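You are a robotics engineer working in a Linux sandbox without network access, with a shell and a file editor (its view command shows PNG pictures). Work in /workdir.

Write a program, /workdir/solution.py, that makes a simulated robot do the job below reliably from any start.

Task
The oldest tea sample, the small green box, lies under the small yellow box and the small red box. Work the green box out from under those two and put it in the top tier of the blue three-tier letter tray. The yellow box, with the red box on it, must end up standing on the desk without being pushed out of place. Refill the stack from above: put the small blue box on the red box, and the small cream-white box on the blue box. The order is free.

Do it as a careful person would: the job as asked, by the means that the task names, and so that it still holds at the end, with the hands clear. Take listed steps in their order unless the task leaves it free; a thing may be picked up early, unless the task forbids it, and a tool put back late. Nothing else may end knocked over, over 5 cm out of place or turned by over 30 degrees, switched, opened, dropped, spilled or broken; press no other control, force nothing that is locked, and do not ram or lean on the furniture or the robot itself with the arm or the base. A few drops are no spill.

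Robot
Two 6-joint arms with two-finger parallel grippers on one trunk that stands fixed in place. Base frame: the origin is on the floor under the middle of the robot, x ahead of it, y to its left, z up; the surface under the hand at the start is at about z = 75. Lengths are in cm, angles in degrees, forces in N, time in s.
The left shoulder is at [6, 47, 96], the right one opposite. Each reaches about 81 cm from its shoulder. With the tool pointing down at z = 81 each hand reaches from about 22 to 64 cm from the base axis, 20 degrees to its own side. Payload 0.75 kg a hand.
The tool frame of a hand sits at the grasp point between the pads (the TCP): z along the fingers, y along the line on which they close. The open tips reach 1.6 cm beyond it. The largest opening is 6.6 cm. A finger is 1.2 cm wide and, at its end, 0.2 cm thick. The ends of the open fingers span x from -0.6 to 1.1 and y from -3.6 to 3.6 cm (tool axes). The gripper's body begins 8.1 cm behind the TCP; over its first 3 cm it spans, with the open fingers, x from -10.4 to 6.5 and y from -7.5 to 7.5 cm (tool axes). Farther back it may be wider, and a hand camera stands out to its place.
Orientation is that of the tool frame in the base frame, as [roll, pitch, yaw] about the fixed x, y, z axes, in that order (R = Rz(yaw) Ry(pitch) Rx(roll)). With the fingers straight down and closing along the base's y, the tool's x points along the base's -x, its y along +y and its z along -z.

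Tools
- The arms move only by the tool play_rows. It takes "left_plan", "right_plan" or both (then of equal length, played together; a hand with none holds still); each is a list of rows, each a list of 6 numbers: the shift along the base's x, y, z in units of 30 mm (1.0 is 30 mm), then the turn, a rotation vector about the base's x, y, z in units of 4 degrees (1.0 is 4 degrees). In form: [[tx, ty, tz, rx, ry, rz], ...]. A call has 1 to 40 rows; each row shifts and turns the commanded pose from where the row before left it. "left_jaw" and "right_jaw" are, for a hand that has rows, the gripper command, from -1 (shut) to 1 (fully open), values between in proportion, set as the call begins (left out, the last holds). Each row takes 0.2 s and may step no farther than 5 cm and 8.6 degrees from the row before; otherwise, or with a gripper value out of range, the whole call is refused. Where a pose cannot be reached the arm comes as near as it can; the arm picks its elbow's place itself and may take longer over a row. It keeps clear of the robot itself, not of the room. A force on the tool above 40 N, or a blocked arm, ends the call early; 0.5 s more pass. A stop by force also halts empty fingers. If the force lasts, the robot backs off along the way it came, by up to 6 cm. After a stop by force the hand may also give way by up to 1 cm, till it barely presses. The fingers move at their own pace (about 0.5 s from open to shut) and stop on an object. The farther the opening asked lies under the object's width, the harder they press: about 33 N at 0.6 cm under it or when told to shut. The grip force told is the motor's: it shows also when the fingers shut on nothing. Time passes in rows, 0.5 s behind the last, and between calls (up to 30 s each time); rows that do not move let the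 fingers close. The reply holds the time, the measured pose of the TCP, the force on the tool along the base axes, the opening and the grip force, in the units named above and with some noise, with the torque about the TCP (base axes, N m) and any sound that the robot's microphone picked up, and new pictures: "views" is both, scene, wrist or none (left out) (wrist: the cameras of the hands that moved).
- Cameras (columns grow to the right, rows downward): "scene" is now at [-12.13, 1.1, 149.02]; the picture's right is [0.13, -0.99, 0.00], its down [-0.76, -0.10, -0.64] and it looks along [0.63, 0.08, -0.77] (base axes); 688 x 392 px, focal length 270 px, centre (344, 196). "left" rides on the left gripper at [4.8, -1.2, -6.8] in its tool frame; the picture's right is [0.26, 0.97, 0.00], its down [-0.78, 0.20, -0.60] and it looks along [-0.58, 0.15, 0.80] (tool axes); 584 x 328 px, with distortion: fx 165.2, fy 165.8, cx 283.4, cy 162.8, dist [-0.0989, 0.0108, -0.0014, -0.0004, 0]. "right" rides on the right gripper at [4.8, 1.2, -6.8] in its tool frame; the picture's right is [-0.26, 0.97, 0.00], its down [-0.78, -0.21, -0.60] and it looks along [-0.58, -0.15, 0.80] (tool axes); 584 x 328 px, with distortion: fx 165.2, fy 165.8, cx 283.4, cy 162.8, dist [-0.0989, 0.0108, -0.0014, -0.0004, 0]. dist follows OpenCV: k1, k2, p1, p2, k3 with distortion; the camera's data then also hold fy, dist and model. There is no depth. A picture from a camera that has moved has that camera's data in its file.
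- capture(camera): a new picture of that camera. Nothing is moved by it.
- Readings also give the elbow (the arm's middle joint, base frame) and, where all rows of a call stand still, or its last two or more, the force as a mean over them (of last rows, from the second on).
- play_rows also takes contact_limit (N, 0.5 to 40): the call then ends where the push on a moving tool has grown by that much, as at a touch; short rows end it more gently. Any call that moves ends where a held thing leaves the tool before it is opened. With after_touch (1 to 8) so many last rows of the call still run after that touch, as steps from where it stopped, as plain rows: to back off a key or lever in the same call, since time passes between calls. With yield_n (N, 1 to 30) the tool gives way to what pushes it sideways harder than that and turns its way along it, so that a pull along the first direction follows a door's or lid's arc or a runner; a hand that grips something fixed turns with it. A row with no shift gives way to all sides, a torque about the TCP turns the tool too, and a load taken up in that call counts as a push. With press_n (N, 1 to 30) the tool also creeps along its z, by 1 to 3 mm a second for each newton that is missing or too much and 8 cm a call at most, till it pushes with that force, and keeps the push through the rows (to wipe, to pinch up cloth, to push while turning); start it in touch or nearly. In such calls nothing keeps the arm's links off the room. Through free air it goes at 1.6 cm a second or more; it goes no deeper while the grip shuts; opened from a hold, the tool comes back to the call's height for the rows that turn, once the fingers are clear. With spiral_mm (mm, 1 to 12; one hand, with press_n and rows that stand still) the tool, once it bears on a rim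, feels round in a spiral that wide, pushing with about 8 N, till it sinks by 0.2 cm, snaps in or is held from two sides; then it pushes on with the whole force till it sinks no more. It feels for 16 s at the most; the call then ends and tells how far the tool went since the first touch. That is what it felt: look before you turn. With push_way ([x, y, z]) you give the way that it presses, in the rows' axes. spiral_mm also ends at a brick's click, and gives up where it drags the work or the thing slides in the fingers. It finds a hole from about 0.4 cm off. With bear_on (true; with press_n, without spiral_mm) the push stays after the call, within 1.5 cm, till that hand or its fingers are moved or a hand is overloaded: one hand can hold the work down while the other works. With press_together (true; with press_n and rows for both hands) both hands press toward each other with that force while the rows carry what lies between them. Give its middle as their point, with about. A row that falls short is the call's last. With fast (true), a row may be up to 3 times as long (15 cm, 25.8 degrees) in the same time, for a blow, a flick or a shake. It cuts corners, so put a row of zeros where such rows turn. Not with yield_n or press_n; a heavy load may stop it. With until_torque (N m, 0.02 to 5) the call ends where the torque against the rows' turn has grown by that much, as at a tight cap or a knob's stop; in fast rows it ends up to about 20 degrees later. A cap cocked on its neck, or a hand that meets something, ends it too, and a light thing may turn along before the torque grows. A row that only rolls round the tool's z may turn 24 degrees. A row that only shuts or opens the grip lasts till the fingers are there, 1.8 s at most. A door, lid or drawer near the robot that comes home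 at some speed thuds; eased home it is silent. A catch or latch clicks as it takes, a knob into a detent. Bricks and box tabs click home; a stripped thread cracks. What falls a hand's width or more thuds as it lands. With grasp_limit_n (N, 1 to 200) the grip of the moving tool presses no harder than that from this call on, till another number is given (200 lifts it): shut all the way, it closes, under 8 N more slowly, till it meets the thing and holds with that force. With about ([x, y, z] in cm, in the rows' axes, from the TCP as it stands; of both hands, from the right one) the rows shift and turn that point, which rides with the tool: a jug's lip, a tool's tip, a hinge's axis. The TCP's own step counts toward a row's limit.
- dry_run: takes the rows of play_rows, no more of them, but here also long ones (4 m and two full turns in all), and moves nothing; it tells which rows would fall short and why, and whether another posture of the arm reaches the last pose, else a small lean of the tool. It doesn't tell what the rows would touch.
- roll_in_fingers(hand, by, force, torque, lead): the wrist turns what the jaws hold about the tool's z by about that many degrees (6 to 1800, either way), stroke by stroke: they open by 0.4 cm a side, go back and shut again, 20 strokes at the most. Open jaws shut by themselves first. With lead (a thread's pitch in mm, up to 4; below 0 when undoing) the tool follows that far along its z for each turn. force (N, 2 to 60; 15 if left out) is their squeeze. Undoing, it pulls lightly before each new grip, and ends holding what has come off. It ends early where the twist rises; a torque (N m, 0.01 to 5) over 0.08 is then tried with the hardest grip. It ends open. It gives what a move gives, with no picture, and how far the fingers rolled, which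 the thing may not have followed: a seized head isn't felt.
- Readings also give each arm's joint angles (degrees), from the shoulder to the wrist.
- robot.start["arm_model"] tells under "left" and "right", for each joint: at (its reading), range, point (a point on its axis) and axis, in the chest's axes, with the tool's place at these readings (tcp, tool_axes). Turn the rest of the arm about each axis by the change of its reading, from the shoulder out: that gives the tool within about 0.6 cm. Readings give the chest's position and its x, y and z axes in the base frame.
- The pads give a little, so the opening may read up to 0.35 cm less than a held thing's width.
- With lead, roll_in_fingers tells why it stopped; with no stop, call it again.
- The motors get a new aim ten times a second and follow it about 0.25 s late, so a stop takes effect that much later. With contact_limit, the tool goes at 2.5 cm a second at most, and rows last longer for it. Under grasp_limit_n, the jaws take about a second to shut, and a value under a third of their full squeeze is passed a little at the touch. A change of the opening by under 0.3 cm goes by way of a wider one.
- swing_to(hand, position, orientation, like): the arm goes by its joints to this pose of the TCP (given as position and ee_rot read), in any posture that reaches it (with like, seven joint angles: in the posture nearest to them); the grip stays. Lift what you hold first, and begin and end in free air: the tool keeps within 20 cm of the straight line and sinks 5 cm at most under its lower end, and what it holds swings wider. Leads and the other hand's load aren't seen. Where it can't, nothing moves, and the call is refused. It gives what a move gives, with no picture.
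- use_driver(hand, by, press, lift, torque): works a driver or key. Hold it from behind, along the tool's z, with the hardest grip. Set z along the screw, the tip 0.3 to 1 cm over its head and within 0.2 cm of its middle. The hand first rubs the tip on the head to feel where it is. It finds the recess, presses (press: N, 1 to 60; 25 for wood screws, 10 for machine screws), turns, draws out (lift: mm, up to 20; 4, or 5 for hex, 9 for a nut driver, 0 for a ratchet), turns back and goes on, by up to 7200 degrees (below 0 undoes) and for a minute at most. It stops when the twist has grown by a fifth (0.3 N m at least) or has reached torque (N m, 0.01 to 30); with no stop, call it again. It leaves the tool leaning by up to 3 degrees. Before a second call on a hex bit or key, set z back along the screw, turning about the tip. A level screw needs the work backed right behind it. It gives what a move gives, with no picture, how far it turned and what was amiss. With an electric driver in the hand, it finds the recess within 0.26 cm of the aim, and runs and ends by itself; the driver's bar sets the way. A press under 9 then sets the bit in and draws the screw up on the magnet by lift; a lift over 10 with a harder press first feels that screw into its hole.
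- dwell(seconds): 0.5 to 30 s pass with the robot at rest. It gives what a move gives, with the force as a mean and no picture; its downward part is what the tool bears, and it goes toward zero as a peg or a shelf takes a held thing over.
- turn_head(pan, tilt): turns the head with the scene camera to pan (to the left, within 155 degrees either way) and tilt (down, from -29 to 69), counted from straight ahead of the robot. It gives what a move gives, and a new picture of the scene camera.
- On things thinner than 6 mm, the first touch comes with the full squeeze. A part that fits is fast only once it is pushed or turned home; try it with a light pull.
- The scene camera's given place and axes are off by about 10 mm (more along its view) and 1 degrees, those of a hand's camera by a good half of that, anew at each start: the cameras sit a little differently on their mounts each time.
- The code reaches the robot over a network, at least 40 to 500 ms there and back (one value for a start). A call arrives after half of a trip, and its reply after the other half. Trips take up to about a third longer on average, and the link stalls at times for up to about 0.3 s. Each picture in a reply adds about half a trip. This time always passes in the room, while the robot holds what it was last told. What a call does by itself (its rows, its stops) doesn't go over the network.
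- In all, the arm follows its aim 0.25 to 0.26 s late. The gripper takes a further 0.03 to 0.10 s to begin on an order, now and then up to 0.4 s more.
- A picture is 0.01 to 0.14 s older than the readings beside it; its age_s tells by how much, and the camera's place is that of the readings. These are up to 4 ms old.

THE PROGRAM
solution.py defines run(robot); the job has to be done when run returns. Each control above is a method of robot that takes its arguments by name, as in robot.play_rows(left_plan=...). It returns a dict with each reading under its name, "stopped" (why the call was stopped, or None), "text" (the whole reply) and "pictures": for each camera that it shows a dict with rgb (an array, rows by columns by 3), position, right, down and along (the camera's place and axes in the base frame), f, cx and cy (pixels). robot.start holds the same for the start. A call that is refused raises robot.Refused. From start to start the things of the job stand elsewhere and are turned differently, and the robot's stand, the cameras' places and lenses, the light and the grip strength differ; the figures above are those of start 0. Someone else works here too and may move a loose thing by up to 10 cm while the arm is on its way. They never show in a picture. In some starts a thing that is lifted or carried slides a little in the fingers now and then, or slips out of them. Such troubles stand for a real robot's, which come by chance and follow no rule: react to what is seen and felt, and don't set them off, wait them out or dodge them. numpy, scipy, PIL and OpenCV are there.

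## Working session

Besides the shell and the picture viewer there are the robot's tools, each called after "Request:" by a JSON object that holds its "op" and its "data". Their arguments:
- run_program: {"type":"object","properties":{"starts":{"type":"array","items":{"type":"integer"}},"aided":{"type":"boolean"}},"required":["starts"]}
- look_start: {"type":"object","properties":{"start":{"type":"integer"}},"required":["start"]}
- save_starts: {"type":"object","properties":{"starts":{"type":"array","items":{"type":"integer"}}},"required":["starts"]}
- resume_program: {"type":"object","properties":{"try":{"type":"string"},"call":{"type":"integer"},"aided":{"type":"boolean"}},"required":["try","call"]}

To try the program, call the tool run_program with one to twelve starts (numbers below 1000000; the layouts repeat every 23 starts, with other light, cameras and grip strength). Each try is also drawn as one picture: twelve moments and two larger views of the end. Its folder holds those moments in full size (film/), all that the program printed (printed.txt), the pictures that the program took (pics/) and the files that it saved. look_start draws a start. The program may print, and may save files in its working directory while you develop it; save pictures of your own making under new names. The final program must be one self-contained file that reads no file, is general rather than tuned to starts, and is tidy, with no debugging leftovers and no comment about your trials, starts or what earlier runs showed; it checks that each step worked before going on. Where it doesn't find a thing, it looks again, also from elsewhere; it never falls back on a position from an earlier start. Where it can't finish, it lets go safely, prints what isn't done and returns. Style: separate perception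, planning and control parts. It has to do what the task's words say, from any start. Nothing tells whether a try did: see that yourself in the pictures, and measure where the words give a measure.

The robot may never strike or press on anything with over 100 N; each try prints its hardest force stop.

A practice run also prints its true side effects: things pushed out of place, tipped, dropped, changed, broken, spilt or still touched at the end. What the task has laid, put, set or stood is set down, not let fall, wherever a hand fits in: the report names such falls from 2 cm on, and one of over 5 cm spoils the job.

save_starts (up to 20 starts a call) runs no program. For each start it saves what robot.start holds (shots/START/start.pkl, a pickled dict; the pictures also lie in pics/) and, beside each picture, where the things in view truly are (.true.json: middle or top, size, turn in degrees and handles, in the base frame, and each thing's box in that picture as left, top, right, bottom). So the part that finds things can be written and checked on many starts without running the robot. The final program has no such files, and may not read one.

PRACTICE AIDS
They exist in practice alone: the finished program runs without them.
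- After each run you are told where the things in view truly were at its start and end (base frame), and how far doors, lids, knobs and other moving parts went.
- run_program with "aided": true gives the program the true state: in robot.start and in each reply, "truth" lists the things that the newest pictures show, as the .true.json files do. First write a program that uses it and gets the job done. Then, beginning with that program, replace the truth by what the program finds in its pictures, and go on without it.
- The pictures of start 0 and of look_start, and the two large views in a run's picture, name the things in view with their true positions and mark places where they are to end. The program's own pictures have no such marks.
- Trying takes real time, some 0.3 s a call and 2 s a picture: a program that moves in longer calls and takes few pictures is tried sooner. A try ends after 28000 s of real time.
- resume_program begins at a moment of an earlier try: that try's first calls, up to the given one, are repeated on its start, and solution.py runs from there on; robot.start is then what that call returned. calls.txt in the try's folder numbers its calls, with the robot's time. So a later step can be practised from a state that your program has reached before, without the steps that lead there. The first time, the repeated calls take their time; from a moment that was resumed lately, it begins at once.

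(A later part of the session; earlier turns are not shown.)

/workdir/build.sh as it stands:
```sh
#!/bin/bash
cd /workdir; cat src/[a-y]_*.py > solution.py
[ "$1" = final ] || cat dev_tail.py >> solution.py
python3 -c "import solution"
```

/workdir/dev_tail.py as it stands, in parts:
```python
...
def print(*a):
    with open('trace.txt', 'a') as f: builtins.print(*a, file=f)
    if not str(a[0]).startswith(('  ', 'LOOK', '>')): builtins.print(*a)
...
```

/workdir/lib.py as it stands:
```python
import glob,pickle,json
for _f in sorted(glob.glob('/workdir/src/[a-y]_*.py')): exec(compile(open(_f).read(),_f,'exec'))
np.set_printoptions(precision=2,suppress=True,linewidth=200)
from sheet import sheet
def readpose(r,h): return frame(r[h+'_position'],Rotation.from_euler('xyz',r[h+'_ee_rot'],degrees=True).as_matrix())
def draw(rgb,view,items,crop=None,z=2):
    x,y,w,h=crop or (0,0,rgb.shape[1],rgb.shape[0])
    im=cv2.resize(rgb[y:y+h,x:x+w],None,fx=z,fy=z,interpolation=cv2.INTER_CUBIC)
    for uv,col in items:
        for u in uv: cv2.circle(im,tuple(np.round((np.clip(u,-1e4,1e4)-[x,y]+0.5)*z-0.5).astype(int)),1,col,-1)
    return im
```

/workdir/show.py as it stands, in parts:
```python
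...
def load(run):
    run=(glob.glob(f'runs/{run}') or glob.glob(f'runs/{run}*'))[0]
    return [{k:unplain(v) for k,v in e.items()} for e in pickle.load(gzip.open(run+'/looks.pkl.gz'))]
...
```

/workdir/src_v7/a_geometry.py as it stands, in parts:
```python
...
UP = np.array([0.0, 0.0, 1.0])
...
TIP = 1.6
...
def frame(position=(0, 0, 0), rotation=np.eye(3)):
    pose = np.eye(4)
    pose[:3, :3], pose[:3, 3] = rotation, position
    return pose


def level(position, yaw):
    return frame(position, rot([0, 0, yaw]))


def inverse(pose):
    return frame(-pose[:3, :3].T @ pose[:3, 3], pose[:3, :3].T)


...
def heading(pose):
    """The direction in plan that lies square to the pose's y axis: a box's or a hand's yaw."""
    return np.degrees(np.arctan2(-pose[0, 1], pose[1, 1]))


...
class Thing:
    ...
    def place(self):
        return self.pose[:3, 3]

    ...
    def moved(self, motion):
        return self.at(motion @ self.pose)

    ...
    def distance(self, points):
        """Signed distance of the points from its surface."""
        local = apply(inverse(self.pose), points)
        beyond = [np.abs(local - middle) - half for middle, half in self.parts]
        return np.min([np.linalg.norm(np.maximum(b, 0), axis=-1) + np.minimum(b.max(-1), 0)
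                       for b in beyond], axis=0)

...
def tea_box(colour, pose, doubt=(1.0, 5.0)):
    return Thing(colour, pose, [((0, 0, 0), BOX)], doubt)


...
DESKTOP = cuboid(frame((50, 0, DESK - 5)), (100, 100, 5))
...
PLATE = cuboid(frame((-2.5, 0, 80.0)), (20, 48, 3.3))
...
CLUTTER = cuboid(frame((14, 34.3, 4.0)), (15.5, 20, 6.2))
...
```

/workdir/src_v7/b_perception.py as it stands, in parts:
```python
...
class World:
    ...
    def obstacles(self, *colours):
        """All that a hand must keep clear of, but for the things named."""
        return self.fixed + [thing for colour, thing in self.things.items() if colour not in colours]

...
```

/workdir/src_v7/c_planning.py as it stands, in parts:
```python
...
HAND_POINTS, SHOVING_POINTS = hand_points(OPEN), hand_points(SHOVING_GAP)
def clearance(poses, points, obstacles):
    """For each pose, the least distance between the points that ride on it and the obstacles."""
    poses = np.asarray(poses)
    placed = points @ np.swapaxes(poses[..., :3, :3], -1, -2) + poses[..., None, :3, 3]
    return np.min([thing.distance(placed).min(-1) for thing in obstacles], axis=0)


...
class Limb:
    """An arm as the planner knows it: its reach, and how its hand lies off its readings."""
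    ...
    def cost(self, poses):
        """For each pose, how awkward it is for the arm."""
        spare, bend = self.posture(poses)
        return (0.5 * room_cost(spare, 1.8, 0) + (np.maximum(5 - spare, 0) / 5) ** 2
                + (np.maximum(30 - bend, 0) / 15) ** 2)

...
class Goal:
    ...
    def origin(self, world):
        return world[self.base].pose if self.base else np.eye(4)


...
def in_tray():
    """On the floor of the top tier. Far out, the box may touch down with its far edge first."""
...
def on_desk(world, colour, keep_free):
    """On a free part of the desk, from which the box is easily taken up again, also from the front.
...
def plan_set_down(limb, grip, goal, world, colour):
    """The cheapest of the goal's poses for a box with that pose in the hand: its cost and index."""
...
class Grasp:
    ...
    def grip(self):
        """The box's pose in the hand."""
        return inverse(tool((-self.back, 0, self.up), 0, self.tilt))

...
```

```bash
cd /workdir && cat dev_tail.py dev_fault.py; cut -c1-220 runs/022_start79/trace.txt | head -120; cat runs/022_start79/printed.txt | head -40
```

```text
# ---- development logging
import pickle, time, traceback
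np.set_printoptions(precision=2, suppress=True, linewidth=220)
LOG = []; CALLS = []
import builtins
def print(*a):
    with open('trace.txt', 'a') as f: builtins.print(*a, file=f)
    if not str(a[0]).startswith(('  ', 'LOOK', '>')): builtins.print(*a)
def _desc(P):
    return '(%.2f %.2f %.2f az%.1f t%.1f)' % (*P[:3, 3], heading(P), np.degrees(np.arcsin(-P[2, 0])))
class _Robot:
    def __init__(s, robot):
        s.robot, s.start, s.Refused, s.n, s.last = robot, robot.start, robot.Refused, 0, robot.start
    def __getattr__(s, name):
        def call(**kw):
            s.n += 1; s.last = getattr(s.robot, name)(**kw)
            for k, v in s.last.items():
                if v and (k in ('stopped', 'heard') or 'out of reach' in k): print('  !! #%d' % s.n, k[:12], str(v)[:170])
            CALLS.append((name, kw, {k: v for k, v in s.last.items() if k not in ('pictures',)}))
            return s.last
        return call
_why = ['']
_play = Arm.play
def _play2(self, poses):
    try:
        return _play(self, poses)
    finally:
        r = self.robot.last; d = difference(poses[-1], self.pose)
        print('  #%d t%.0f %s n%d to %s miss %s %s F%s w%.2f %s %s' % (self.robot.n, r['time_s'], self.side[0], len(poses), _desc(poses[-1]), d[:3], d[3:].round(1), self.force.round(0), self.opening, "", _why[0])); _why[0] = ''
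Arm.play = _play2
_jaw = Arm.set_jaw
def _jaw2(self, opening):
    p = self.pose; _jaw(self, opening)
    print('  #%d jaw %s %.1f -> w%.2f moved %s F%s' % (self.robot.n, self.side[0], opening, self.opening, difference(p, self.pose), self.force.round(0)), self.robot.last[self.side + '_gripper_force'])
Arm.set_jaw = _jaw2
_init = View.__init__
def _init2(self, picture):
    _init(self, picture); self.picture = picture
View.__init__ = _init2
_observe = World.observe
def _observe2(self, view, camera, blockers=(), sought=()):
    import copy
    before = copy.deepcopy(self); t0 = time.process_time()
    out = _observe(self, view, camera, blockers, sought)
    LOG.append(dict(picture=view.picture, camera=camera, blockers=blockers, sought=sought, before=before, after=copy.deepcopy(self), motion=out[1], seen=list(out[0]), depth=view.free_depth.astype('f2'), n=_JOB[0].robot.n,
                    held=[b.moved(out[1] @ a.pose) for a in _JOB[0].arms for b in a.load if np.allclose(a.pose[:3, 3], camera.pivot)], hand=[(a.pose, a.mount, a.opening) for a in _JOB[0].arms if np.allclose(a.pose[:3, 3], camera.pivot)]))
    print('LOOK %d #%d' % (len(LOG) - 1, _JOB[0].robot.n), difference(frame(camera.pivot), out[1] @ frame(camera.pivot)), ' '.join('%s[s%.2f n%d %.1f %.1f %.0f]' % (g[0], out[0][g[0]].support, out[0][g[0]].seen, *self[g[0]].place[:2], heading(self[g[0]].pose)) for g in self.groups if g[0] in out[0]), 'cpu %.1f' % (time.process_time() - t0))
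    return out
World.observe = _observe2
_singly = World.fit_singly
def _singly2(self, view, camera, colours, hands):
    _singly(self, view, camera, colours, hands)
    if 'yellow' in colours: builtins.print('pair', *[(self[c].place - _JOB[0].home[:3, 3])[:2] for c in colours])
    print('   singly', *[(c, self[c].place[:2], round(heading(self[c].pose))) for c in colours])
World.fit_singly = _singly2
_refit = refit_load
def refit_load(view, mount, boxes):
    out = _refit(view, mount, boxes)
    print('   held', boxes[0].colour, None if out is boxes else difference(boxes[0].pose, out[0].pose))
    return out
def _trace(cls, name):
    f = getattr(cls, name)
    def g(self, *a, **k):
        print('>', name, *[x.side if isinstance(x, Arm) else x if isinstance(x, (str, Grasp)) else '' for x in a])
        try:
            return f(self, *a, **k)
        except Trouble as t:
            if not hasattr(t, 'told'): print('> TROUBLE', name, t); t.told = 1
            raise
    setattr(cls, name, g)
for _n in [n for n, f in vars(Job).items() if callable(f) and n not in ('__init__', 'hands', 'look', 'overlook', 'travel', 'park', 'sight', 'next_step', 'obstacles', 'stands_right', 'refuge', 'mind_hold', 'lies_clear', 'face_front', 'attempt', 'goal_of', 'aside', 'release', 'line_up', 'looks_at', 'let_go') and not isinstance(f, staticmethod)]:
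    _trace(Job, _n)
_JOB = []
_jinit = Job.__init__
def _jinit2(self, robot):
    _JOB[:] = [self]; _jinit(self, robot)
Job.__init__ = _jinit2
_run = run
def _plain(x):
    if isinstance(x, World): return ('World', {k: _plain(v) for k, v in x.things.items()}, x.groups, x.lost)
    if isinstance(x, Thing): return ('Thing', type(x).__name__, x.colour, x.pose, x.parts, x.doubt)
    if isinstance(x, Guess): return ('Guess', x.pose, x.sigma, x.pivot)
    if isinstance(x, list): return [_plain(v) for v in x]
    return x
def run(robot):
    LOG.clear(); CALLS[:] = [('start', {}, {k: v for k, v in robot.start.items() if k != 'pictures'})]
    try:
        _run(_Robot(robot))
    except Exception:
        print('  ', traceback.format_exc()); print('CRASH', traceback.format_exc().strip().splitlines()[-1])
    finally:
        import gzip
        pickle.dump(CALLS, open('calls.pkl', 'wb'))
        pickle.dump([{k: _plain(v) for k, v in e.items()} for e in LOG], gzip.open('looks.pkl.gz', 'wb', 1))

# ---- development: drops a box on purpose, to test the recovery
FAULTS = FAULT_LIST
_fault = {}
_follow = Arm.follow
def _follow2(self, aims, **options):
    import inspect as _i
    if self.load and _fault and self.held.colour == _fault['colour']:
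        names = [f.function for f in _i.stack(0)]
        if _fault['phase'] in names and len(aims) > _fault['least']:
            if _fault['skip'] > 0:
                _fault['skip'] -= 1
            else:
                k = max(1, int(_fault['share'] * (len(aims) - 1))); _fault.clear()
                _follow(self, aims[:k + 1], **options)
                print('FAULT drop', self.held.colour, 'at', (self.pose @ self.held.pose)[:3, 3])
                self.robot.play_rows(**{self.side + '_plan': [STILL] * 6, self.side + '_jaw': 1})
                self.robot.play_rows(**{self.side + '_plan': [STILL] * 6, self.side + '_jaw': -1})
                self.send([STILL] * 2)
                print('FAULT recaught')
                aims = aims[k:]
    return _follow(self, aims, **options)
Arm.follow = _follow2
_refit3 = refit_load
def refit_load(view, mount, boxes):
    import inspect as _i
    out = _refit3(view, mount, boxes)
    if _fault and _fault['colour'] == 'bite' and _fault['phase'] in [f.function for f in _i.stack(0)]:
        if _fault['skip'] > 0: _fault['skip'] -= 1
        else: _fault.clear(); _low[0] = True; print('FAULT low bite')
    return out
_low = [False]
_bite = Arm.bite.fget
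def _bite2(self):
    low, _low[0] = _low[0], False
    return 0.5 if low else _bite(self)
Arm.bite = property(_bite2)
_run3 = run
def run(robot):
    rng = np.random.default_rng(int(robot.start['pictures']['scene']['rgb'].sum()))
    c, p, least, skip = FAULTS[rng.integers(len(FAULTS))]
    _fault.clear(); _fault.update(colour=c, phase=p, least=least, skip=skip, share=rng.uniform(0.1, 1.0))
    _run3(robot)
> work
> calibrate left
> calibrate right
  #1 t3 r n4 to (32.41 -18.39 109.81 az15.0 t-0.4) miss [-0.04  0.11 -0.01] [-0.   0.4 -0.1] F[8. 9. 1.] w6.60  
> TROUBLE calibrate the right camera does not show its fingertips clearly
the right camera does not show its fingertips clearly
> calibrate right
> search 
  #3 t8 l n9 to (32.00 31.00 107.00 az-0.0 t0.0) miss [-0.27  0.08  0.22] [-0.1  0.4  0.1] F[12. -8.  7.] w6.60  
  #4 t11 r n8 to (30.00 -33.00 107.00 az-0.0 t0.0) miss [-0.2  -0.16  0.14] [0.2 0.  0.3] F[11.  8.  8.] w6.60  
LOOK 0 #5 [-0.92  0.81  1.42 -1.05  0.59 -1.  ] green[s0.98 n55 31.8 7.1 1] blue[s1.00 n35 40.4 -7.8 100] white[s0.68 n20 23.3 -4.5 66] tray[s0.96 n181 65.1 3.8 0] cpu 10.5
  #6 t26 r n11 to (34.00 -9.00 101.00 az-0.0 t-5.0) miss [-0.04 -0.29 -0.46] [-0.4 -0.9 -0.2] F[-12. -16.  -7.] w6.60  
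LOOK 1 #7 [-0.04  0.64  0.18 -0.52 -1.56 -1.85] green[s0.97 n86 31.9 6.4 1] blue[s1.00 n37 40.5 -8.4 101] white[s0.98 n9 23.4 -5.3 65] tray[s1.00 n84 65.2 3.1 1] cpu 1.2
> ease
> stand_by
  #8 t33 r n16 to (24.29 6.35 90.79 az0.5 t50.0) miss [ 0.24 -0.14 -0.38] [-0.7  0.1  0.5] F[0. 4. 6.] w6.60  
LOOK 2 #9 [-0.51  0.47  0.22  0.91  0.29  1.12] tray[s0.98 n110 65.2 3.0 0] green[s0.97 n70 32.0 6.3 -0] blue[s0.96 n48 40.7 -8.5 101] white[s0.97 n23 23.4 -5.3 66] cpu 1.0
  #10 t39 l n12 to (32.45 6.43 96.45 az0.5 t-10.0) miss [ 0.18  0.05 -0.82] [ 0.3 -0.3 -0.1] F[-13.  18.  -5.] w6.60  
> take left yellow Grasp(flip=0, tilt=-10, back=-0.5, up=1.7, lean=0)
  #11 t40 l n1 to (32.54 6.28 96.45 az-0.0 t-10.0) miss [ 0.06  0.04 -0.15] [0.2 0.  0.2] F[-14.  19.  -6.] w6.60  
LOOK 3 #12 [ 0.06  0.44  0.27 -1.38  2.09 -3.28] tray[s0.99 n62 65.2 2.8 -0] green[s1.00 n36 32.1 6.2 0] white[s1.00 n37 23.5 -5.4 66] cpu 1.0
  #13 t44 l n2 to (32.61 6.22 93.25 az0.4 t-10.0) miss [-0.16  0.23 -0.26] [ 0.6  0.6 -0.7] F[ 4. -4.  6.] w6.60  
LOOK 4 #14 [ 0.01  0.05 -0.03 -0.03  0.18  0.01] tray[s0.95 n52 65.1 2.7 -0] green[s1.00 n36 32.1 6.2 0] white[s1.00 n31 23.5 -5.4 66] cpu 0.9
  #15 t47 l n1 to (32.63 6.22 90.95 az0.1 t-10.0) miss [-0.01 -0.05  0.12] [-0.1 -0.1  0.2] F[ 4. -5.  6.] w6.60  
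  #16 t48 l n1 to (32.63 6.22 90.95 az0.1 t-10.0) miss [-0.05  0.01 -0.12] [-0.  -0.1  0.2] F[ 5. -7.  5.] w6.60  
  #17 t49 l n1 to (32.63 6.22 90.95 az0.1 t-10.0) miss [ 0.02 -0.07  0.02] [0.1 0.  0.1] F[-13.  19.  -3.] w6.60  
LOOK 5 #18 [-0.    0.   -0.06 -0.   -0.15  0.11] tray[s0.98 n53 65.1 2.7 -0] green[s1.00 n36 32.1 6.2 -0] white[s1.00 n23 23.5 -5.4 66] cpu 0.9
  #19 t53 l n4 to (32.64 6.16 89.04 az0.2 t-9.9) miss [-0.09  0.08 -0.1 ] [ 0.3  0.2 -0.1] F[ 3. -4.  6.] w6.60  
  #20 t55 l n3 to (32.64 6.18 87.18 az0.0 t-9.9) miss [ 0.   -0.01  0.18] [-0.2 -0.3  0.1] F[ 3. -4.  6.] w6.60  
  #21 t56 l n4 to (32.63 6.21 85.31 az-0.1 t-10.0) miss [ 0.05 -0.18  0.23] [-0.3 -0.2 -0.2] F[ 3. -4.  6.] w6.60  
  #22 t58 l n4 to (32.63 6.23 83.45 az-0.2 t-10.0) miss [-0.03 -0.06  0.2 ] [-0.1 -0.2 -0.2] F[ 3. -4.  6.] w6.60  
  #23 jaw l 0.0 -> w5.81 moved [ 0.    0.04 -0.05 -0.11  0.19 -0.09] F[ 0. -1.  5.] 14.8
  #24 t62 l n4 to (32.60 6.21 85.60 az-0.5 t-10.0) miss [ 0.14 -0.2  -0.04] [-0.3 -0.  -0.2] F[ -2.   2. -10.] w5.81  
> pull
   held yellow [ 0.02  0.03 -0.04 -0.37  0.46  0.04]
LOOK 6 #25 [0. 0. 0. 0. 0. 0.]  cpu 0.4
  #26 t66 l n6 to (36.39 6.20 85.56 az-0.1 t-9.6) miss [-0.22  0.27 -0.4 ] [0.3 0.1 0.4] F[-15.  18.  -1.] w5.81  
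  #27 t68 l n1 to (36.39 6.20 85.56 az-0.1 t-9.6) miss [-0.06  0.05 -0.25] [ 0.2  0.1 -0.1] F[-15.  18.  -1.] w5.81  
  #28 t69 l n1 to (36.39 6.20 85.56 az-0.1 t-9.6) miss [ 0.07 -0.03  0.22] [ 0.1  0.3 -0. ] F[-5.  6. -7.] w5.81  
   held yellow [-0.02  0.01 -0.01 -0.11 -0.13 -0.05]
LOOK 7 #29 [0. 0. 0. 0. 0. 0.]  cpu 0.2
> stand_by
> take right green Grasp(flip=0, tilt=50, back=2.5, up=1.7, lean=4)
  #30 t72 r n3 to (29.03 6.25 87.50 az-0.2 t50.0) miss [-0.07 -0.09 -0.01] [-0.3  0.5 -0.3] F[ -4. -21.   3.] w6.60  
LOOK 8 #31 [ 0.05  0.04  0.06 -0.2   0.17 -0.2 ] tray[s0.97 n25 65.2 2.9 0] green[s1.00 n33 32.0 6.2 -0] blue[s1.00 n50 40.7 -8.7 101] white[s1.00 n17 23.5 -5.5 65] cpu 0.6
  #32 t75 r n2 to (29.15 6.23 84.31 az-0.4 t50.0) miss [0.06 0.07 0.32] [ 0.3 -0.2  0.1] F[0. 5. 5.] w6.60  
LOOK 9 #33 [-0.05  0.05  0.    0.11  0.05  0.08] tray[s0.96 n36 65.2 2.8 -0] green[s1.00 n37 32.1 6.2 -0] blue[s0.98 n35 40.7 -8.7 101] white[s1.00 n19 23.5 -5.5 65] cpu 0.9
  #34 t78 r n2 to (29.37 6.20 82.02 az-0.1 t50.0) miss [-0.19  0.11  0.31] [ 0.4 -0.1  0.1] F[-1.  3.  5.] w6.60  
  #35 t80 r n1 to (29.37 6.20 82.02 az-0.1 t50.0) miss [0.02 0.09 0.28] [ 0.5 -0.1  0. ] F[ -3. -11.   5.] w6.60  
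  #36 t81 r n1 to (29.37 6.20 82.02 az-0.1 t50.0) miss [0.04 0.16 0.14] [ 0.4 -0.1  0. ] F[ -4. -21.   5.] w6.60  
LOOK 10 #37 [-0.05  0.03 -0.04  0.03  0.03  0.1 ] tray[s0.93 n23 65.4 2.7 -1] green[s1.00 n45 32.1 6.2 -0] blue[s1.00 n25 40.7 -8.6 101] white[s0.95 n17 23.5 -5.5 65] cpu 0.8
  #38 t84 r n1 to (29.36 6.21 82.02 az-0.4 t50.0) miss [0.03 0.21 0.1 ] [ 0.4 -0.1  0.5] F[ -2. -10.   3.] w6.60  
  #39 t85 r n1 to (29.36 6.21 82.02 az-0.4 t50.0) miss [ 0.09 -0.14 -0.09] [-0.7  0.1 -0.1] F[ -3. -20.   4.] w6.60  
  #40 t87 r n1 to (29.36 6.21 82.02 az-0.4 t50.0) miss [ 0.11 -0.15 -0.09] [-0.1 -0.1 -0.4] F[ 4. 23. -8.] w6.60  
LOOK 11 #41 [ 0.01 -0.01 -0.03 -0.    0.05 -0.09] tray[s0.97 n30 65.4 2.7 -1] green[s0.98 n46 32.1 6.2 -0] blue[s1.00 n25 40.7 -8.6 102] white[s0.96 n16 23.5 -5.5 65] cpu 0.8
  #42 t90 r n1 to (29.35 6.21 82.02 az-0.2 t50.0) miss [ 0.07  0.01 -0.11] [ 0.1  0.1 -0.2] F[ 4. 24. -8.] w6.60  
  #43 t91 r n1 to (29.35 6.21 82.02 az-0.2 t50.0) miss [-0.03  0.06 -0.03] [0.1 0.1 0. ] F[ 4. 19. -9.] w6.60  
LOOK 12 #44 [ 0.    0.    0.02  0.01  0.04 -0.01] tray[s0.97 n26 65.3 2.7 -1] green[s0.96 n45 32.1 6.2 -0] blue[s1.00 n25 40.7 -8.6 101] white[s0.94 n16 23.5 -5.5 66] cpu 0.9
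  #45 t94 r n3 to (29.44 6.25 80.49 az-0.2 t50.0) miss [-0.11 -0.02  0.21] [-0.1 -0.2  0.3] F[-1. -4.  6.] w6.60  
  #46 t96 r n3 to (29.56 6.21 78.95 az-0.3 t50.0) miss [-0.2   0.13  0.11] [ 0.4 -0.1  0.1] F[ -4. -20.   7.] w6.60  
  #47 t98 r n1 to (29.56 6.21 78.95 az-0.3 t50.0) miss [0.07 0.11 0.16] [0.3 0.2 0. ] F[ -5. -20.   6.] w6.60  
  #48 jaw r 0.0 -> w5.82 moved [ 0.06  0.22  0.1   0.27 -0.09  0.1 ] F[ -3. -15.   6.] 14.1
  #49 t101 r n1 to (29.70 6.54 79.56 az-0.1 t49.9) miss [ 0.04  0.02 -0.1 ] [-0.1  0.2  0. ] F[  2.  13. -10.] w5.82  
  #50 t103 r n5 to (29.71 9.37 79.59 az3.9 t49.9) miss [ 0.2  -0.46 -0.26] [-0.7 -0.3 -0.7] F[ -4. -24.   7.] w5.82  
  #51 t105 r n1 to (29.71 9.37 79.59 az3.9 t49.9) miss [ 0.01  0.01 -0.04] [-0.   0.2  0.1] F[-0.  0. -8.] w5.82  
  #52 t107 r n8 to (29.78 13.76 79.63 az13.9 t50.0) miss [-0.14  0.08 -0.28] [-0.1  0.3  0.2] F[ -5. -25.   6.] w5.82  
  #53 t109 r n1 to (29.78 13.76 79.63 az13.9 t50.0) miss [-0.13  0.13 -0.21] [0.1 0.3 0.2] F[  3.  19. -10.] w5.82  
  #54 t111 r n7 to (29.52 14.10 84.09 az16.9 t50.1) miss [-0.02  0.05 -0.19] [-0.1 -0.1 -0.1] F[ 5. 30. -9.] w5.82  
  #55 t115 r n15 to (21.39 15.58 89.30 az21.9 t50.1) miss [ 0.39 -0.02 -0.5 ] [-0.7  0.  -0.2] F[ 1. -0. -9.] w5.82  
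  #56 t117 r n1 to (21.39 15.58 89.30 az21.9 t50.1) miss [-0.01 -0.13 -0.26] [-0.6  0.1  0.1] F[ 1. 32. -5.] w5.82  
> restore
   held yellow [ 0.03  0.    0.02 -0.28  0.23  0.1 ]
FAULT low bite
LOOK 13 #57 [0. 0. 0. 0. 0. 0.]  cpu 0.1
  #58 t119 l n1 to (36.70 5.98 86.59 az-0.2 t-9.1) miss [ 0.01 -0.01  0.02] [-0.1 -0.   0. ] F[ 2. -3. -2.] w5.81  
  #59 t122 l n8 to (36.71 5.98 81.07 az-0.1 t-9.5) miss [-0.13  0.12 -0.24] [0.2 0.  0.1] F[ 2. -4.  4.] w5.81  
> lower left 
  #60 t124 l n2 to (36.71 5.98 80.07 az-0.1 t-9.5) miss [ 0.03 -0.08  0.04] [-0.1 -0.1 -0. ] F[-7.  8.  3.] w5.81  
  #61 t125 l n4 to (36.71 5.98 78.67 az-0.1 t-9.5) miss [ 0.06 -0.    0.47] [-0.2  0.1 -0.1] F[ 5. -6.  9.] w5.82  
  #63 jaw l 6.6 -> w6.60 moved [-0.12  0.2  -0.21  0.29  0.22 -0.04] F[-1.  2.  2.] 0.0
> withdraw left
  #64 t131 l n4 to (36.34 6.17 82.43 az-0.2 t-9.8) miss [ 0.2 -0.  -0.1] [ 0.1  0.2 -0. ] F[ 1. -1. -8.] w6.60  
  #65 t132 l n4 to (36.24 6.17 85.83 az-0.2 t-10.0) miss [-0.16 -0.05 -0.2 ] [ 0.2  0.  -0. ] F[-1.  2. -9.] w6.60  
  #66 t134 l n4 to (35.78 6.12 89.13 az-0.2 t-10.0) miss [ 0.12  0.18 -0.29] [-0.   0.1  0. ] F[-1.  2. -9.] w6.60  
> TROUBLE restore the yellow box slid in the fingers
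the yellow box slid in the fingers
> deliver right
> put right 
  #67 t139 l n13 to (32.00 31.00 107.00 az-0.0 t0.0) miss [ 0.12 -0.38  0.45] [-0.4 -0.1  0.1] F[11. -9.  5.] w6.60  
  #68 t144 r n16 to (45.56 -9.33 110.81 az39.4 t49.9) miss [0.   0.56 0.14] [ 0.5  1.5 -0. ] F[  0.   1. -10.] w5.82  
   held green [ 1.97 -0.01  0.5  -0.51 41.99 -0.07]
LOOK 14 #69 [ 0.24  0.14  0.28 -2.07 -0.28 -1.64] tray[s0.91 n160 65.1 2.6 1] cpu 0.3
> TROUBLE put the right hand can't set the green box down there
> put right 
> TROUBLE put the right hand can't set the green box down there
the right hand can't set the green box down there
> deliver right
> put right 
> TROUBLE put the right hand can't set the green box down there
> put right 
> TROUBLE put the right hand can't set the green box down there
the right hand can't set the green box down there
> deliver right
> put right 
> TROUBLE put the right hand can't set the green box down there
> put right 
> TROUBLE put the right hand can't set the green box down there
the right hand can't set the green box down there
> deliver right
> put right 
> TROUBLE put the right hand can't set the green box down there
> put right 
> TROUBLE put the right hand can't set the green box down there
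the right hand can't set the green box down there
> deliver right
> put right 
> TROUBLE put the right hand can't set the green box down there
> put right 
> TROUBLE put the right hand can't set the green box down there
the right hand can't set the green box down there
the right camera does not show its fingertips clearly
FAULT low bite
the yellow box slid in the fingers
the right hand can't set the green box down there
the right hand can't set the green box down there
the right hand can't set the green box down there
the right hand can't set the green box down there
the right hand can't set the green box down there
the right hand can't set the green box down there
the right hand can't set the green box down there
the right hand can't set the green box down there
the right hand can't set the green box down there
the right hand can't set the green box down there
the right hand can't set the green box down there
the right hand can't set the green box down there
Not done: the green box does not stand on the tray.
Not done: the yellow box does not stand on the desk.
Not done: the blue box does not stand on the red.
Not done: the white box does not stand on the blue.
```

```bash
cd /workdir && cat shows.py show.py t_re2.py; python3 shows.py 022_start79:13,14; ls runs/022_start79 runs/022_start79/film; grep -n "held green" runs/01[5-9]_*/trace.txt runs/02[0-2]_*/trace.txt | awk -F'[][]' '{split($2,a," "); if (a[5]>8||a[5]<-8) print}'
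```

```text
from show import *
ims=[]
for a in sys.argv[1:]:
    run,ks=a.split(':'); L=load(run)
    for k in map(int,ks.split(',')): ims.append(overlay(L[k],L[k]['after'],L[k]['motion'],L[k]['seen'],f'{run[4:]} {k} #{L[k]["n"]}'))
sheet(ims,'view/s.png',3 if len(ims)>4 else 2)
from lib import *
import gzip,sys
def unplain(x):
    if isinstance(x,list): return [unplain(v) for v in x]
    if isinstance(x,tuple) and x and isinstance(x[0],str):
        if x[0]=='World':
            W=World(); W.things={k:unplain(v) for k,v in x[1].items()}; W.groups=x[2]; W.lost=x[3]; return W
        if x[0]=='Thing': return globals()[x[1]](*x[2:])
        if x[0]=='Guess': return Guess(*x[1:])
    return x
def load(run):
    run=(glob.glob(f'runs/{run}') or glob.glob(f'runs/{run}*'))[0]
    return [{k:unplain(v) for k,v in e.items()} for e in pickle.load(gzip.open(run+'/looks.pkl.gz'))]
def viewof(e):
    v=View(e['picture']); v.free_depth=e['depth'].astype('f4'); return v
def overlay(e,W,motion,seen,label='',z=1):
    v=viewof(e); C=motion@e['camera'].pose; items=[]
    for th in W.placed():
        p=th.edges(C[:3,3])[0]; p=p[v.shows(C,p,[PLATE]+W.placed())]
        if len(p): items.append((v.project(C,p),(0,255,0) if th.colour in seen else (255,0,255)))
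    for th in e['held']: items.append((v.project(C,th.edges(C[:3,3])[0]),(0,255,255)))
    im=draw(e['picture']['rgb'],v,items,None,z)[:328*z,:584*z].copy(); cv2.putText(im,label,(5,320*z),0,0.6,(0,255,0),2); return im
if __name__=='__main__':
    L=load(sys.argv[1]); ks=[int(a) for a in sys.argv[2:]] or range(len(L))
    sheet([overlay(L[k],L[k]['after'],L[k]['motion'],L[k]['seen'],f'{k} #{L[k]["n"]}') for k in ks],'view/s.png',3 if len(ks)>4 else 2)
# replay looks with the current code and draw the result: RUN:k,k ...
from show import *
import copy
ims=[]
for a in sys.argv[1:]:
    run,ks=a.split(':'); L=load(run)
    for k in map(int,ks.split(',')):
        e=L[k]; v=viewof(e); W=copy.deepcopy(e['before']); W.fixed=[PLATE]
        seen,mo,d=W.observe(v,e['camera'],e['blockers'],e['sought'])
        print(run,k,{c:'%.2f/%d'%(m.support,m.seen) for c,m in seen.items()})
        ims.append(overlay(e,W,mo,seen,f'{run[4:]} {k}'))
sheet(ims,'view/s.png',3 if len(ims)>4 else 2)
runs/022_start79:
calls.pkl
calls.txt
film
film.png
looks.pkl.gz
pics
printed.txt
solution.py
trace.txt

runs/022_start79/film:
00_0s.png
01_12s.png
02_39s.png
03_50s.png
04_67s.png
05_78s.png
06_96s.png
07_109s.png
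08_128s.png
09_183s.png
10_216s.png
11_238s.png
runs/016_start43/trace.txt:98:   held green [ 0.28 -0.02  0.15 -0.03 12.09  0.16]
runs/017_start51/trace.txt:77:   held green [  2.41  -0.1    0.32   0.17 -21.88  -1.16]
runs/017_start51/trace.txt:100:   held green [-0.54  0.15 -2.54 -0.28 17.94 -0.13]
runs/017_start51/trace.txt:117:   held green [-1.67  0.06 -1.77  0.16  8.04  0.35]
runs/019_start60/trace.txt:90:   held green [ 0.33  0.03  0.38  0.02  8.46 -0.11]
runs/019_start63/trace.txt:85:   held green [ 0.37 -0.02  0.32 -0.53 11.97  0.18]
runs/020_start65/trace.txt:82:   held green [ 0.34  0.03  0.47 -0.34 10.15 -0.61]
runs/021_start71/trace.txt:79:   held green [ 1.07 -0.05  0.56  0.1  18.54  0.02]
runs/021_start74/trace.txt:91:   held green [ 0.87  0.    0.47 -0.63 21.73 -0.17]
runs/022_start79/trace.txt:91:   held green [ 1.97 -0.01  0.5  -0.51 41.99 -0.07]
```

View /workdir/view/s.png

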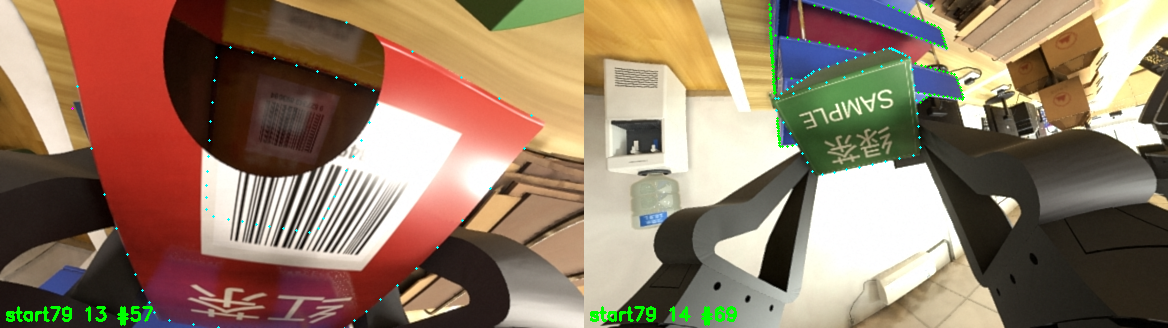

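```bash
cd /workdir && ./build.sh && cat > t_swung.py <<'EOF'
from show import *
L=load('022_start79'); e=L[14]; W=e['after']; 
home=level((32.1,6.2,77.25),0); W.fixed=[PLATE,CLUTTER.moved(frame(home[:3,3]))]
print(W.groups,W.lost,{c:t.place.round(1) for c,t in W.things.items()})
hand=e['motion']@e['hand'][0][0]; grip=inverse(hand)@e['held'][0].pose
print(grip.round(2), -tea_box('g',grip).distance(TIP*UP))
limb=Limb('right')
for goal in (in_tray(), on_desk(W,'green',[tea_box('yellow',home)])):
    c,i=plan_set_down(limb,grip,goal,W,'green'); P=goal.origin(W)@goal.poses[i]; H=P@inverse(grip)
    print(c,goal.costs[i],goal.costs.min(),P[:3,3],heading(P),np.degrees(np.arcsin(-P[2,0])),'hand',H[:3,3],np.degrees(np.arccos(-H[2,2])),limb.cost([H]),clearance([H],HAND_POINTS,[DESKTOP]+W.obstacles()))
EOF
python3 t_swung.py; sed -n 60,140p runs/022_start64/trace.txt | cut -c1-170 | grep -v '^  #'; cat runs/022_start64/printed.txt
```

```text
[['tray'], ['blue'], ['white'], ['yellow', 'red']] set() {'tray': array([65.1,  2.6, 75. ]), 'blue': array([40.7, -8.6, 77.2]), 'white': array([23.5, -5.5, 77.2]), 'yellow': array([36.2,  6. , 77.2]), 'red': array([36.2,  6. , 81.8])}
[[ 0.03 -0.   -1.    1.95]
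 [ 0.01  1.   -0.   -0.01]
 [ 1.   -0.01  0.03  3.57]
 [ 0.    0.    0.    1.  ]] 0.3698473279929364
27.558496166002925 0.16000000000000003 0.0 [63.38 -5.4  99.51] 0.5427975006123478 3.9999999999999987 hand [ 59.88  -5.38 101.58] 87.89090885419579 [0.] [0.03]
15.467156709666812 15.467156709666812 8.481443482163236 [ 32.92 -12.08  79.02] -19.999999999999996 35.999999999999986 hand [ 31.18 -11.39  82.64] 55.89226680086428 [0.] [2.56]
> lower left 
> withdraw left
> TROUBLE restore the yellow box slid in the fingers
the yellow box slid in the fingers
> deliver right
> put right 
   held green [-0.1  -0.04  0.12  0.07  1.08  0.36]
LOOK 12 #56 [ 0.15 -0.04  0.94  1.51 -1.68 -0.93] tray[s0.99 n80 65.2 2.5 -0] cpu 0.3
   held green [ 0.03  0.01  0.   -0.13  0.33 -0.37]
LOOK 13 #58 [ 0.18 -0.27 -0.97  2.21 -0.49 -0.35] tray[s1.00 n107 65.0 2.8 -2] cpu 0.3
   held green [ 0.06 -0.02  0.12 -0.21  1.91 -0.24]
LOOK 14 #60 [-0.12 -0.19  0.07 -0.28 -1.17 -0.01] tray[s0.98 n44 65.1 3.0 -2] cpu 0.3
> lower right 
> TROUBLE lower the green box did not touch down where it should
> put right 
   held green [ 0.8   0.02  0.76 -0.31 -2.52  0.49]
LOOK 15 #72 [-0.2   0.49 -0.1   0.46  5.18  2.02] tray[s0.98 n46 65.2 2.8 -0] white[s0.68 n28 24.0 -13.6 69] yellow[s0.87 n30 36.1 5.6 0] cpu 1.2
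   held green [0.07 0.01 0.03 0.34 1.01 0.5 ]
LOOK 16 #74 [ 0.01 -0.09 -0.16 -0.11  0.22 -0.25] tray[s0.95 n40 65.1 2.8 -0] white[s0.96 n21 24.0 -13.6 69] yellow[s0.77 n18 36.3 5.7 0] cpu 1.1
> lower right 
> ease
> take left yellow Grasp(flip=0, tilt=-10, back=-0.5, up=1.7, lean=0)
LOOK 17 #84 [-0.01  0.11  0.02  0.05 -0.22  0.21] tray[s0.93 n56 65.3 2.7 0] blue[s1.00 n10 44.2 -5.2 1] yellow[s0.97 n35 36.2 5.7 0] green[s0.88 n39 33.0 -4.9 -20] cpu 1
LOOK 18 #86 [ 0.04  0.03 -0.04 -0.17  0.37  0.05] tray[s0.94 n41 65.2 2.6 0] yellow[s0.97 n35 36.2 5.7 0] green[s0.84 n36 33.0 -4.9 -20] cpu 1.1
LOOK 19 #89 [ 0.   -0.03  0.03 -0.01  0.14  0.01] tray[s0.94 n40 65.1 2.6 1] yellow[s1.00 n36 36.2 5.7 0] green[s0.85 n34 33.0 -4.9 -20] cpu 1.0
> restore
   held yellow [ 0.03  0.11 -0.16 -0.28  0.89  0.21]
LOOK 20 #98 [0. 0. 0. 0. 0. 0.]  cpu 0.2
> lower left 
> withdraw left
FAULT low bite
the yellow box slid in the fingers
pair [-0.06 -0.15] [-0.03 -0.16]
the blue box is not seen where it was
```

View /workdir/start0/pics/000_scene.png

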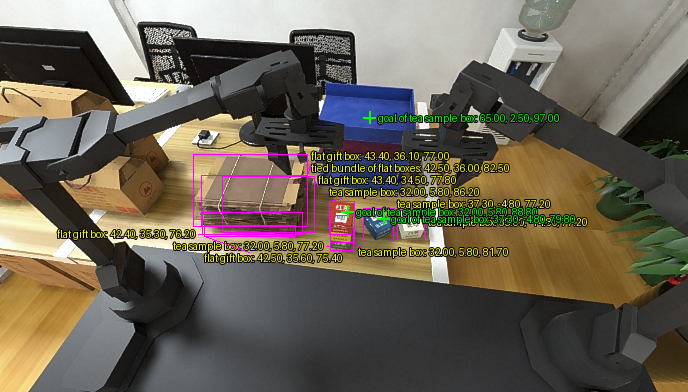

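```bash
cd /workdir && grep -n "" runs/022_start64/trace.txt | sed -n 92,125p | cut -c1-190; cat t_cover.py truthw.py
```

```text
92:  #68 t160 r n7 to (58.43 -5.85 107.53 az27.9 t52.5) miss [ 0.12  0.19 -0.2 ] [-0.4  0.3  0.2] F[ 8.  6. -3.] w5.81  
93:  #69 t161 r n1 to (58.43 -5.85 107.53 az27.9 t52.5) miss [-0.05 -0.01 -0.26] [-0.5  0.1  0.1] F[26. 23.  8.] w5.81  
94:> TROUBLE lower the green box did not touch down where it should
95:> put right 
96:  #70 t171 r n20 to (29.23 -4.31 82.52 az-20.4 t41.3) miss [-0.26 -0.71  0.77] [-1.7 -1.4 -0.4] F[2. 5. 5.] w5.81  
97:  #71 t172 r n1 to (29.23 -4.31 82.52 az-20.4 t41.3) miss [-0.3   0.16 -0.03] [ 0.1 -0.2  0.4] F[ -5. -17.   4.] w5.81  
98:   held green [ 0.8   0.02  0.76 -0.31 -2.52  0.49]
99:LOOK 15 #72 [-0.2   0.49 -0.1   0.46  5.18  2.02] tray[s0.98 n46 65.2 2.8 -0] white[s0.68 n28 24.0 -13.6 69] yellow[s0.87 n30 36.1 5.6 0] cpu 1.2
100:  #73 t177 r n4 to (30.50 -4.06 82.48 az-20.3 t50.8) miss [ 0.19 -0.08 -0.16] [-0.1  0.4  0.5] F[ -3. -19.   4.] w5.81  
101:   held green [0.07 0.01 0.03 0.34 1.01 0.5 ]
102:LOOK 16 #74 [ 0.01 -0.09 -0.16 -0.11  0.22 -0.25] tray[s0.95 n40 65.1 2.8 -0] white[s0.96 n21 24.0 -13.6 69] yellow[s0.77 n18 36.3 5.7 0] cpu 1.1
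103:> lower right 
104:  #75 t181 r n2 to (30.59 -4.14 81.09 az-19.9 t51.0) miss [-0.01 -0.2   0.01] [-0.3  0.1 -0.3] F[ -3. -14.   5.] w5.81  
105:  #76 t182 r n2 to (30.48 -4.08 80.00 az-19.7 t51.8) miss [-0.    0.06 -0.08] [ 0.2 -0.2  0.1] F[ -2. -13.   5.] w5.81  
106:  #77 t184 r n4 to (30.48 -4.08 78.60 az-19.7 t51.8) miss [0.08 0.14 0.48] [ 0.3 -0.5  0. ] F[ -5. -18.  10.] w5.81  
107:  #79 jaw r 6.6 -> w6.60 moved [-0.08  0.07  0.03 -0.23  0.36  0.1 ] F[ -3. -16.   5.] 0.0
108:  #80 t190 r n4 to (30.48 -4.08 82.50 az-19.7 t51.8) miss [0.01 0.23 0.05] [ 0.2 -0.2  0.3] F[ 4. 19. -9.] w6.60  
109:> ease
110:  #81 t195 r n17 to (30.00 -33.00 107.00 az-0.0 t0.0) miss [-0.    0.29  0.3 ] [ 0.   0.4 -0.5] F[-0.  1. -9.] w6.60  
111:  #82 t199 l n13 to (36.81 5.73 91.95 az0.4 t-10.0) miss [ 0.01  0.18 -0.64] [ 0.5 -0.2 -0.2] F[-14.  17.  -3.] w6.60  
112:> take left yellow Grasp(flip=0, tilt=-10, back=-0.5, up=1.7, lean=0)
113:  #83 t200 l n1 to (36.81 5.73 91.95 az0.4 t-10.0) miss [ 0.03 -0.03  0.22] [-0.   0.2 -0.1] F[ 0. -1. -6.] w6.60  
114:LOOK 17 #84 [-0.01  0.11  0.02  0.05 -0.22  0.21] tray[s0.93 n56 65.3 2.7 0] blue[s1.00 n10 44.2 -5.2 1] yellow[s0.97 n35 36.2 5.7 0] green[s0.88 n39 33.0 -4.9 -20] cpu 1.3
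115:  #85 t205 l n2 to (36.70 5.66 88.75 az0.4 t-10.0) miss [ 0.03  0.35 -0.2 ] [0.3 0.1 0.2] F[ 2. -2.  5.] w6.60  
116:LOOK 18 #86 [ 0.04  0.03 -0.04 -0.17  0.37  0.05] tray[s0.94 n41 65.2 2.6 0] yellow[s0.97 n35 36.2 5.7 0] green[s0.84 n36 33.0 -4.9 -20] cpu 1.1
117:  #87 t209 l n2 to (36.71 5.68 86.45 az0.4 t-10.0) miss [ 0.05 -0.05  0.34] [-0.  -0.1 -0. ] F[ 2. -2.  5.] w6.60  
118:  #88 t210 l n1 to (36.71 5.68 86.45 az0.4 t-10.0) miss [0.01 0.   0.06] [ 0.1  0.  -0.1] F[ 2. -3.  5.] w6.60  
119:LOOK 19 #89 [ 0.   -0.03  0.03 -0.01  0.14  0.01] tray[s0.94 n40 65.1 2.6 1] yellow[s1.00 n36 36.2 5.7 0] green[s0.85 n34 33.0 -4.9 -20] cpu 1.0
120:  #90 t214 l n4 to (36.72 5.67 84.60 az0.4 t-10.1) miss [ 0.05 -0.14  0.19] [-0.5 -0.2  0.1] F[ 2. -2.  6.] w6.60  
121:  #91 t216 l n4 to (36.72 5.69 82.72 az0.3 t-10.1) miss [-0.03 -0.03  0.43] [-0.6 -0.4  0.3] F[ 2. -2.  5.] w6.60  
122:  #92 t218 l n4 to (36.73 5.70 80.83 az0.3 t-10.0) miss [-0.11  0.07 -0.12] [ 0.2  0.2 -0.3] F[-5.  7.  5.] w6.60  
123:  #93 t220 l n3 to (36.73 5.71 78.95 az0.3 t-10.0) miss [ 0.06 -0.08  0.4 ] [-0.1 -0.  -0.3] F[-0. -0.  5.] w6.60  
124:  #94 t221 l n1 to (36.73 5.71 78.95 az0.3 t-10.0) miss [ 0.12 -0.13  0.16] [-0.3 -0.3  0. ] F[ 2. -3.  5.] w6.60  
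125:  #95 jaw l 0.0 -> w5.81 moved [-0.1   0.12 -0.25  0.1  -0.   -0.02] F[-0.  1.  5.] 14.7
# coverage of the planner: nudged and dropped boxes
from lib import *
from truthw import true_world
import time,sys
from multiprocessing import Pool
limbs=[Limb(s) for s in HANDS]
WORLDS=[true_world(i) for i in range(23)]
def case(seed,kind):
    rng=np.random.default_rng(seed)
    while 1:
        i=seed%23; W=copy.deepcopy(WORLDS[i]); home=W['green'].pose.copy(); g=W.remove('green'); W.fixed.append(CLUTTER.moved(frame(home[:3,3])))
        for c in ('yellow','red'): W.things[c]=W[c].moved(frame((0,0,-4.5)))
        c=rng.choice(['blue','white'] if kind=='nudge' else ['green','green','blue','white']); c=str(c)
        if c=='white': W.remove('blue'); W.add(tea_box('blue',shifted(W['red'].pose,(0,0,4.5))),'red')
        if kind=='nudge':
            a=rng.uniform(0,360); P=level(W[c].place+rng.uniform(0,10)*rot([0,0,a])[:,0],heading(W[c].pose)+rng.uniform(-8,8))
        elif c=='green':
            k=rng.integers(3)
            p=[rng.uniform((23,7.5),(33,11)),rng.uniform((23,-12),(48,10)),rng.uniform((23,-12),(48,10))][k]+(0,home[1,3]); P=level((*p,77.25),rng.normal(18,12))
            W.add(g)
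        else:
            s=rng.uniform(); P=level((*(s*W[c].place+(1-s)*home[:3,3]+rng.normal(0,2.5,3))[:2],77.25),rng.uniform(0,180))
        W.things[c]=W[c].at(P)
        others=[t for t in W.obstacles(c) if t is not W.fixed[1]]
        if clearance([P],BOX_POINTS,others)[0]>(1.0 if kind=='nudge' else 0.2) and P[1,3]>home[1,3]-24.5 and clearance([P],BOX_POINTS,[W.fixed[1]])[0]>-0.5: return W,c,home
def goal_of(c): return in_tray() if c=='green' else on_box(BASES[c])
TRAY=in_tray()
def one(a):
    W,c,home=case(*a); t=time.process_time(); P=W[c].pose; out=[]
    if c=='green':
        for k,b in (('blue','red'),('white','blue')): W.remove(k); W.add(tea_box(k,shifted(W[b].pose,(0,0,4.5))),'red')
    for _ in range(5):
        goal=TRAY if c=='green' else on_box(BASES[c]); cost,l,g=plan_grasp(limbs,W,c,goal); how='grasp'
        if cost>5:
            aside=on_desk(W,c,[tea_box('yellow',home)]); d=plan_grasp(limbs,W,c,aside)
            if d[1] and (l is None or d[0]<cost-3):
                cost,l,g=d; Q=aside.poses[plan_set_down(l,g.grip(),aside,W,c)[1]]; W.things[c]=W[c].at(level((*Q[:2,3],77.25),heading(Q)))
                out.append('aside(%.0f %+.0f y%.0f) %.1f'%(Q[0,3],Q[1,3]-home[1,3],heading(Q),cost)); continue
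        if l: out.append('%s %.1f'%(how,cost)); break
        r=plan_shove(limbs,W,c)
        if r is None: out.append('NONE'); break
        out.append('shove(%.0f %.0f)'%tuple(r[2][:2])); W.things[c]=W[c].at(shifted(W[c].pose,r[2]))
    else: out.append('NONE')
    return a,c,home[1,3],P[0,3],P[1,3]-home[1,3],wrap(heading(P),180),out,time.process_time()-t
if __name__=='__main__':
    kind=sys.argv[1]; seeds=range(int(sys.argv[2])) if len(sys.argv)==3 else map(int,sys.argv[2:])
    with Pool(2) as p: R=p.map(one,[(s,kind) for s in seeds],chunksize=2)
    import collections
    print(collections.Counter(' '.join(o.split('(')[0].split()[0] for o in r[6]) for r in R), 'max t %.1f'%max(r[7] for r in R))
    print('dear',sum(float(r[6][-1].split()[1])>5 for r in R if r[6][-1][0] in 'ga'))
    for r in R:
        if r[6][-1]=='NONE' or len(sys.argv)>3: print(r[0][0],r[1],'stack %.1f at (%.1f %+.1f) yaw %.0f'%r[2:6],r[6],'%.1fs'%r[7])
    pickle.dump(R,open('/tmp/cover_%s.pkl'%kind,'wb'))
from lib import *
def true_world(i,done=()):
    T=json.load(open(f'shots/{i}/pics/000_scene.true.json'))['things']
    for n in('left','right'): T+=json.load(open(f'shots/{i}/pics/000_{n}.true.json'))['things']
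    tb=sorted({(*t['centre'],wrap(t['yaw']+90,180)) for t in T if t['name'].startswith('tea')})
    sy=[t[1] for t in tb if t[2]>85][0]
    st=sorted([t for t in tb if t[:2]==(32,sy)],key=lambda t:t[2]); lo=sorted([t for t in tb if t[:2]!=(32,sy)],key=lambda t:-t[0])
    s=pickle.load(open(f'shots/{i}/start.pkl','rb')); v=View(s['pictures']['scene'])
    def blue(t): c=v.project(v.stated,np.array(t[:3])).astype(int); return -v.pure['blue'][c[1]-12:c[1]+12,c[0]-12:c[0]+12].sum()
    lo.sort(key=blue); W=World()
    for c,t,on in zip(('green','yellow','red','blue','white'),st+lo,(None,'green','green',None,None)): W.add(tea_box(c,level(np.array(t[:3])+(0,0,.05),t[3]),(.6,2)),on)
    W.add(letter_tray(frame(np.r_[[t['top'][:2] for t in T if 'tier' in t['name']][0],75]),(.6,2))); return W
```

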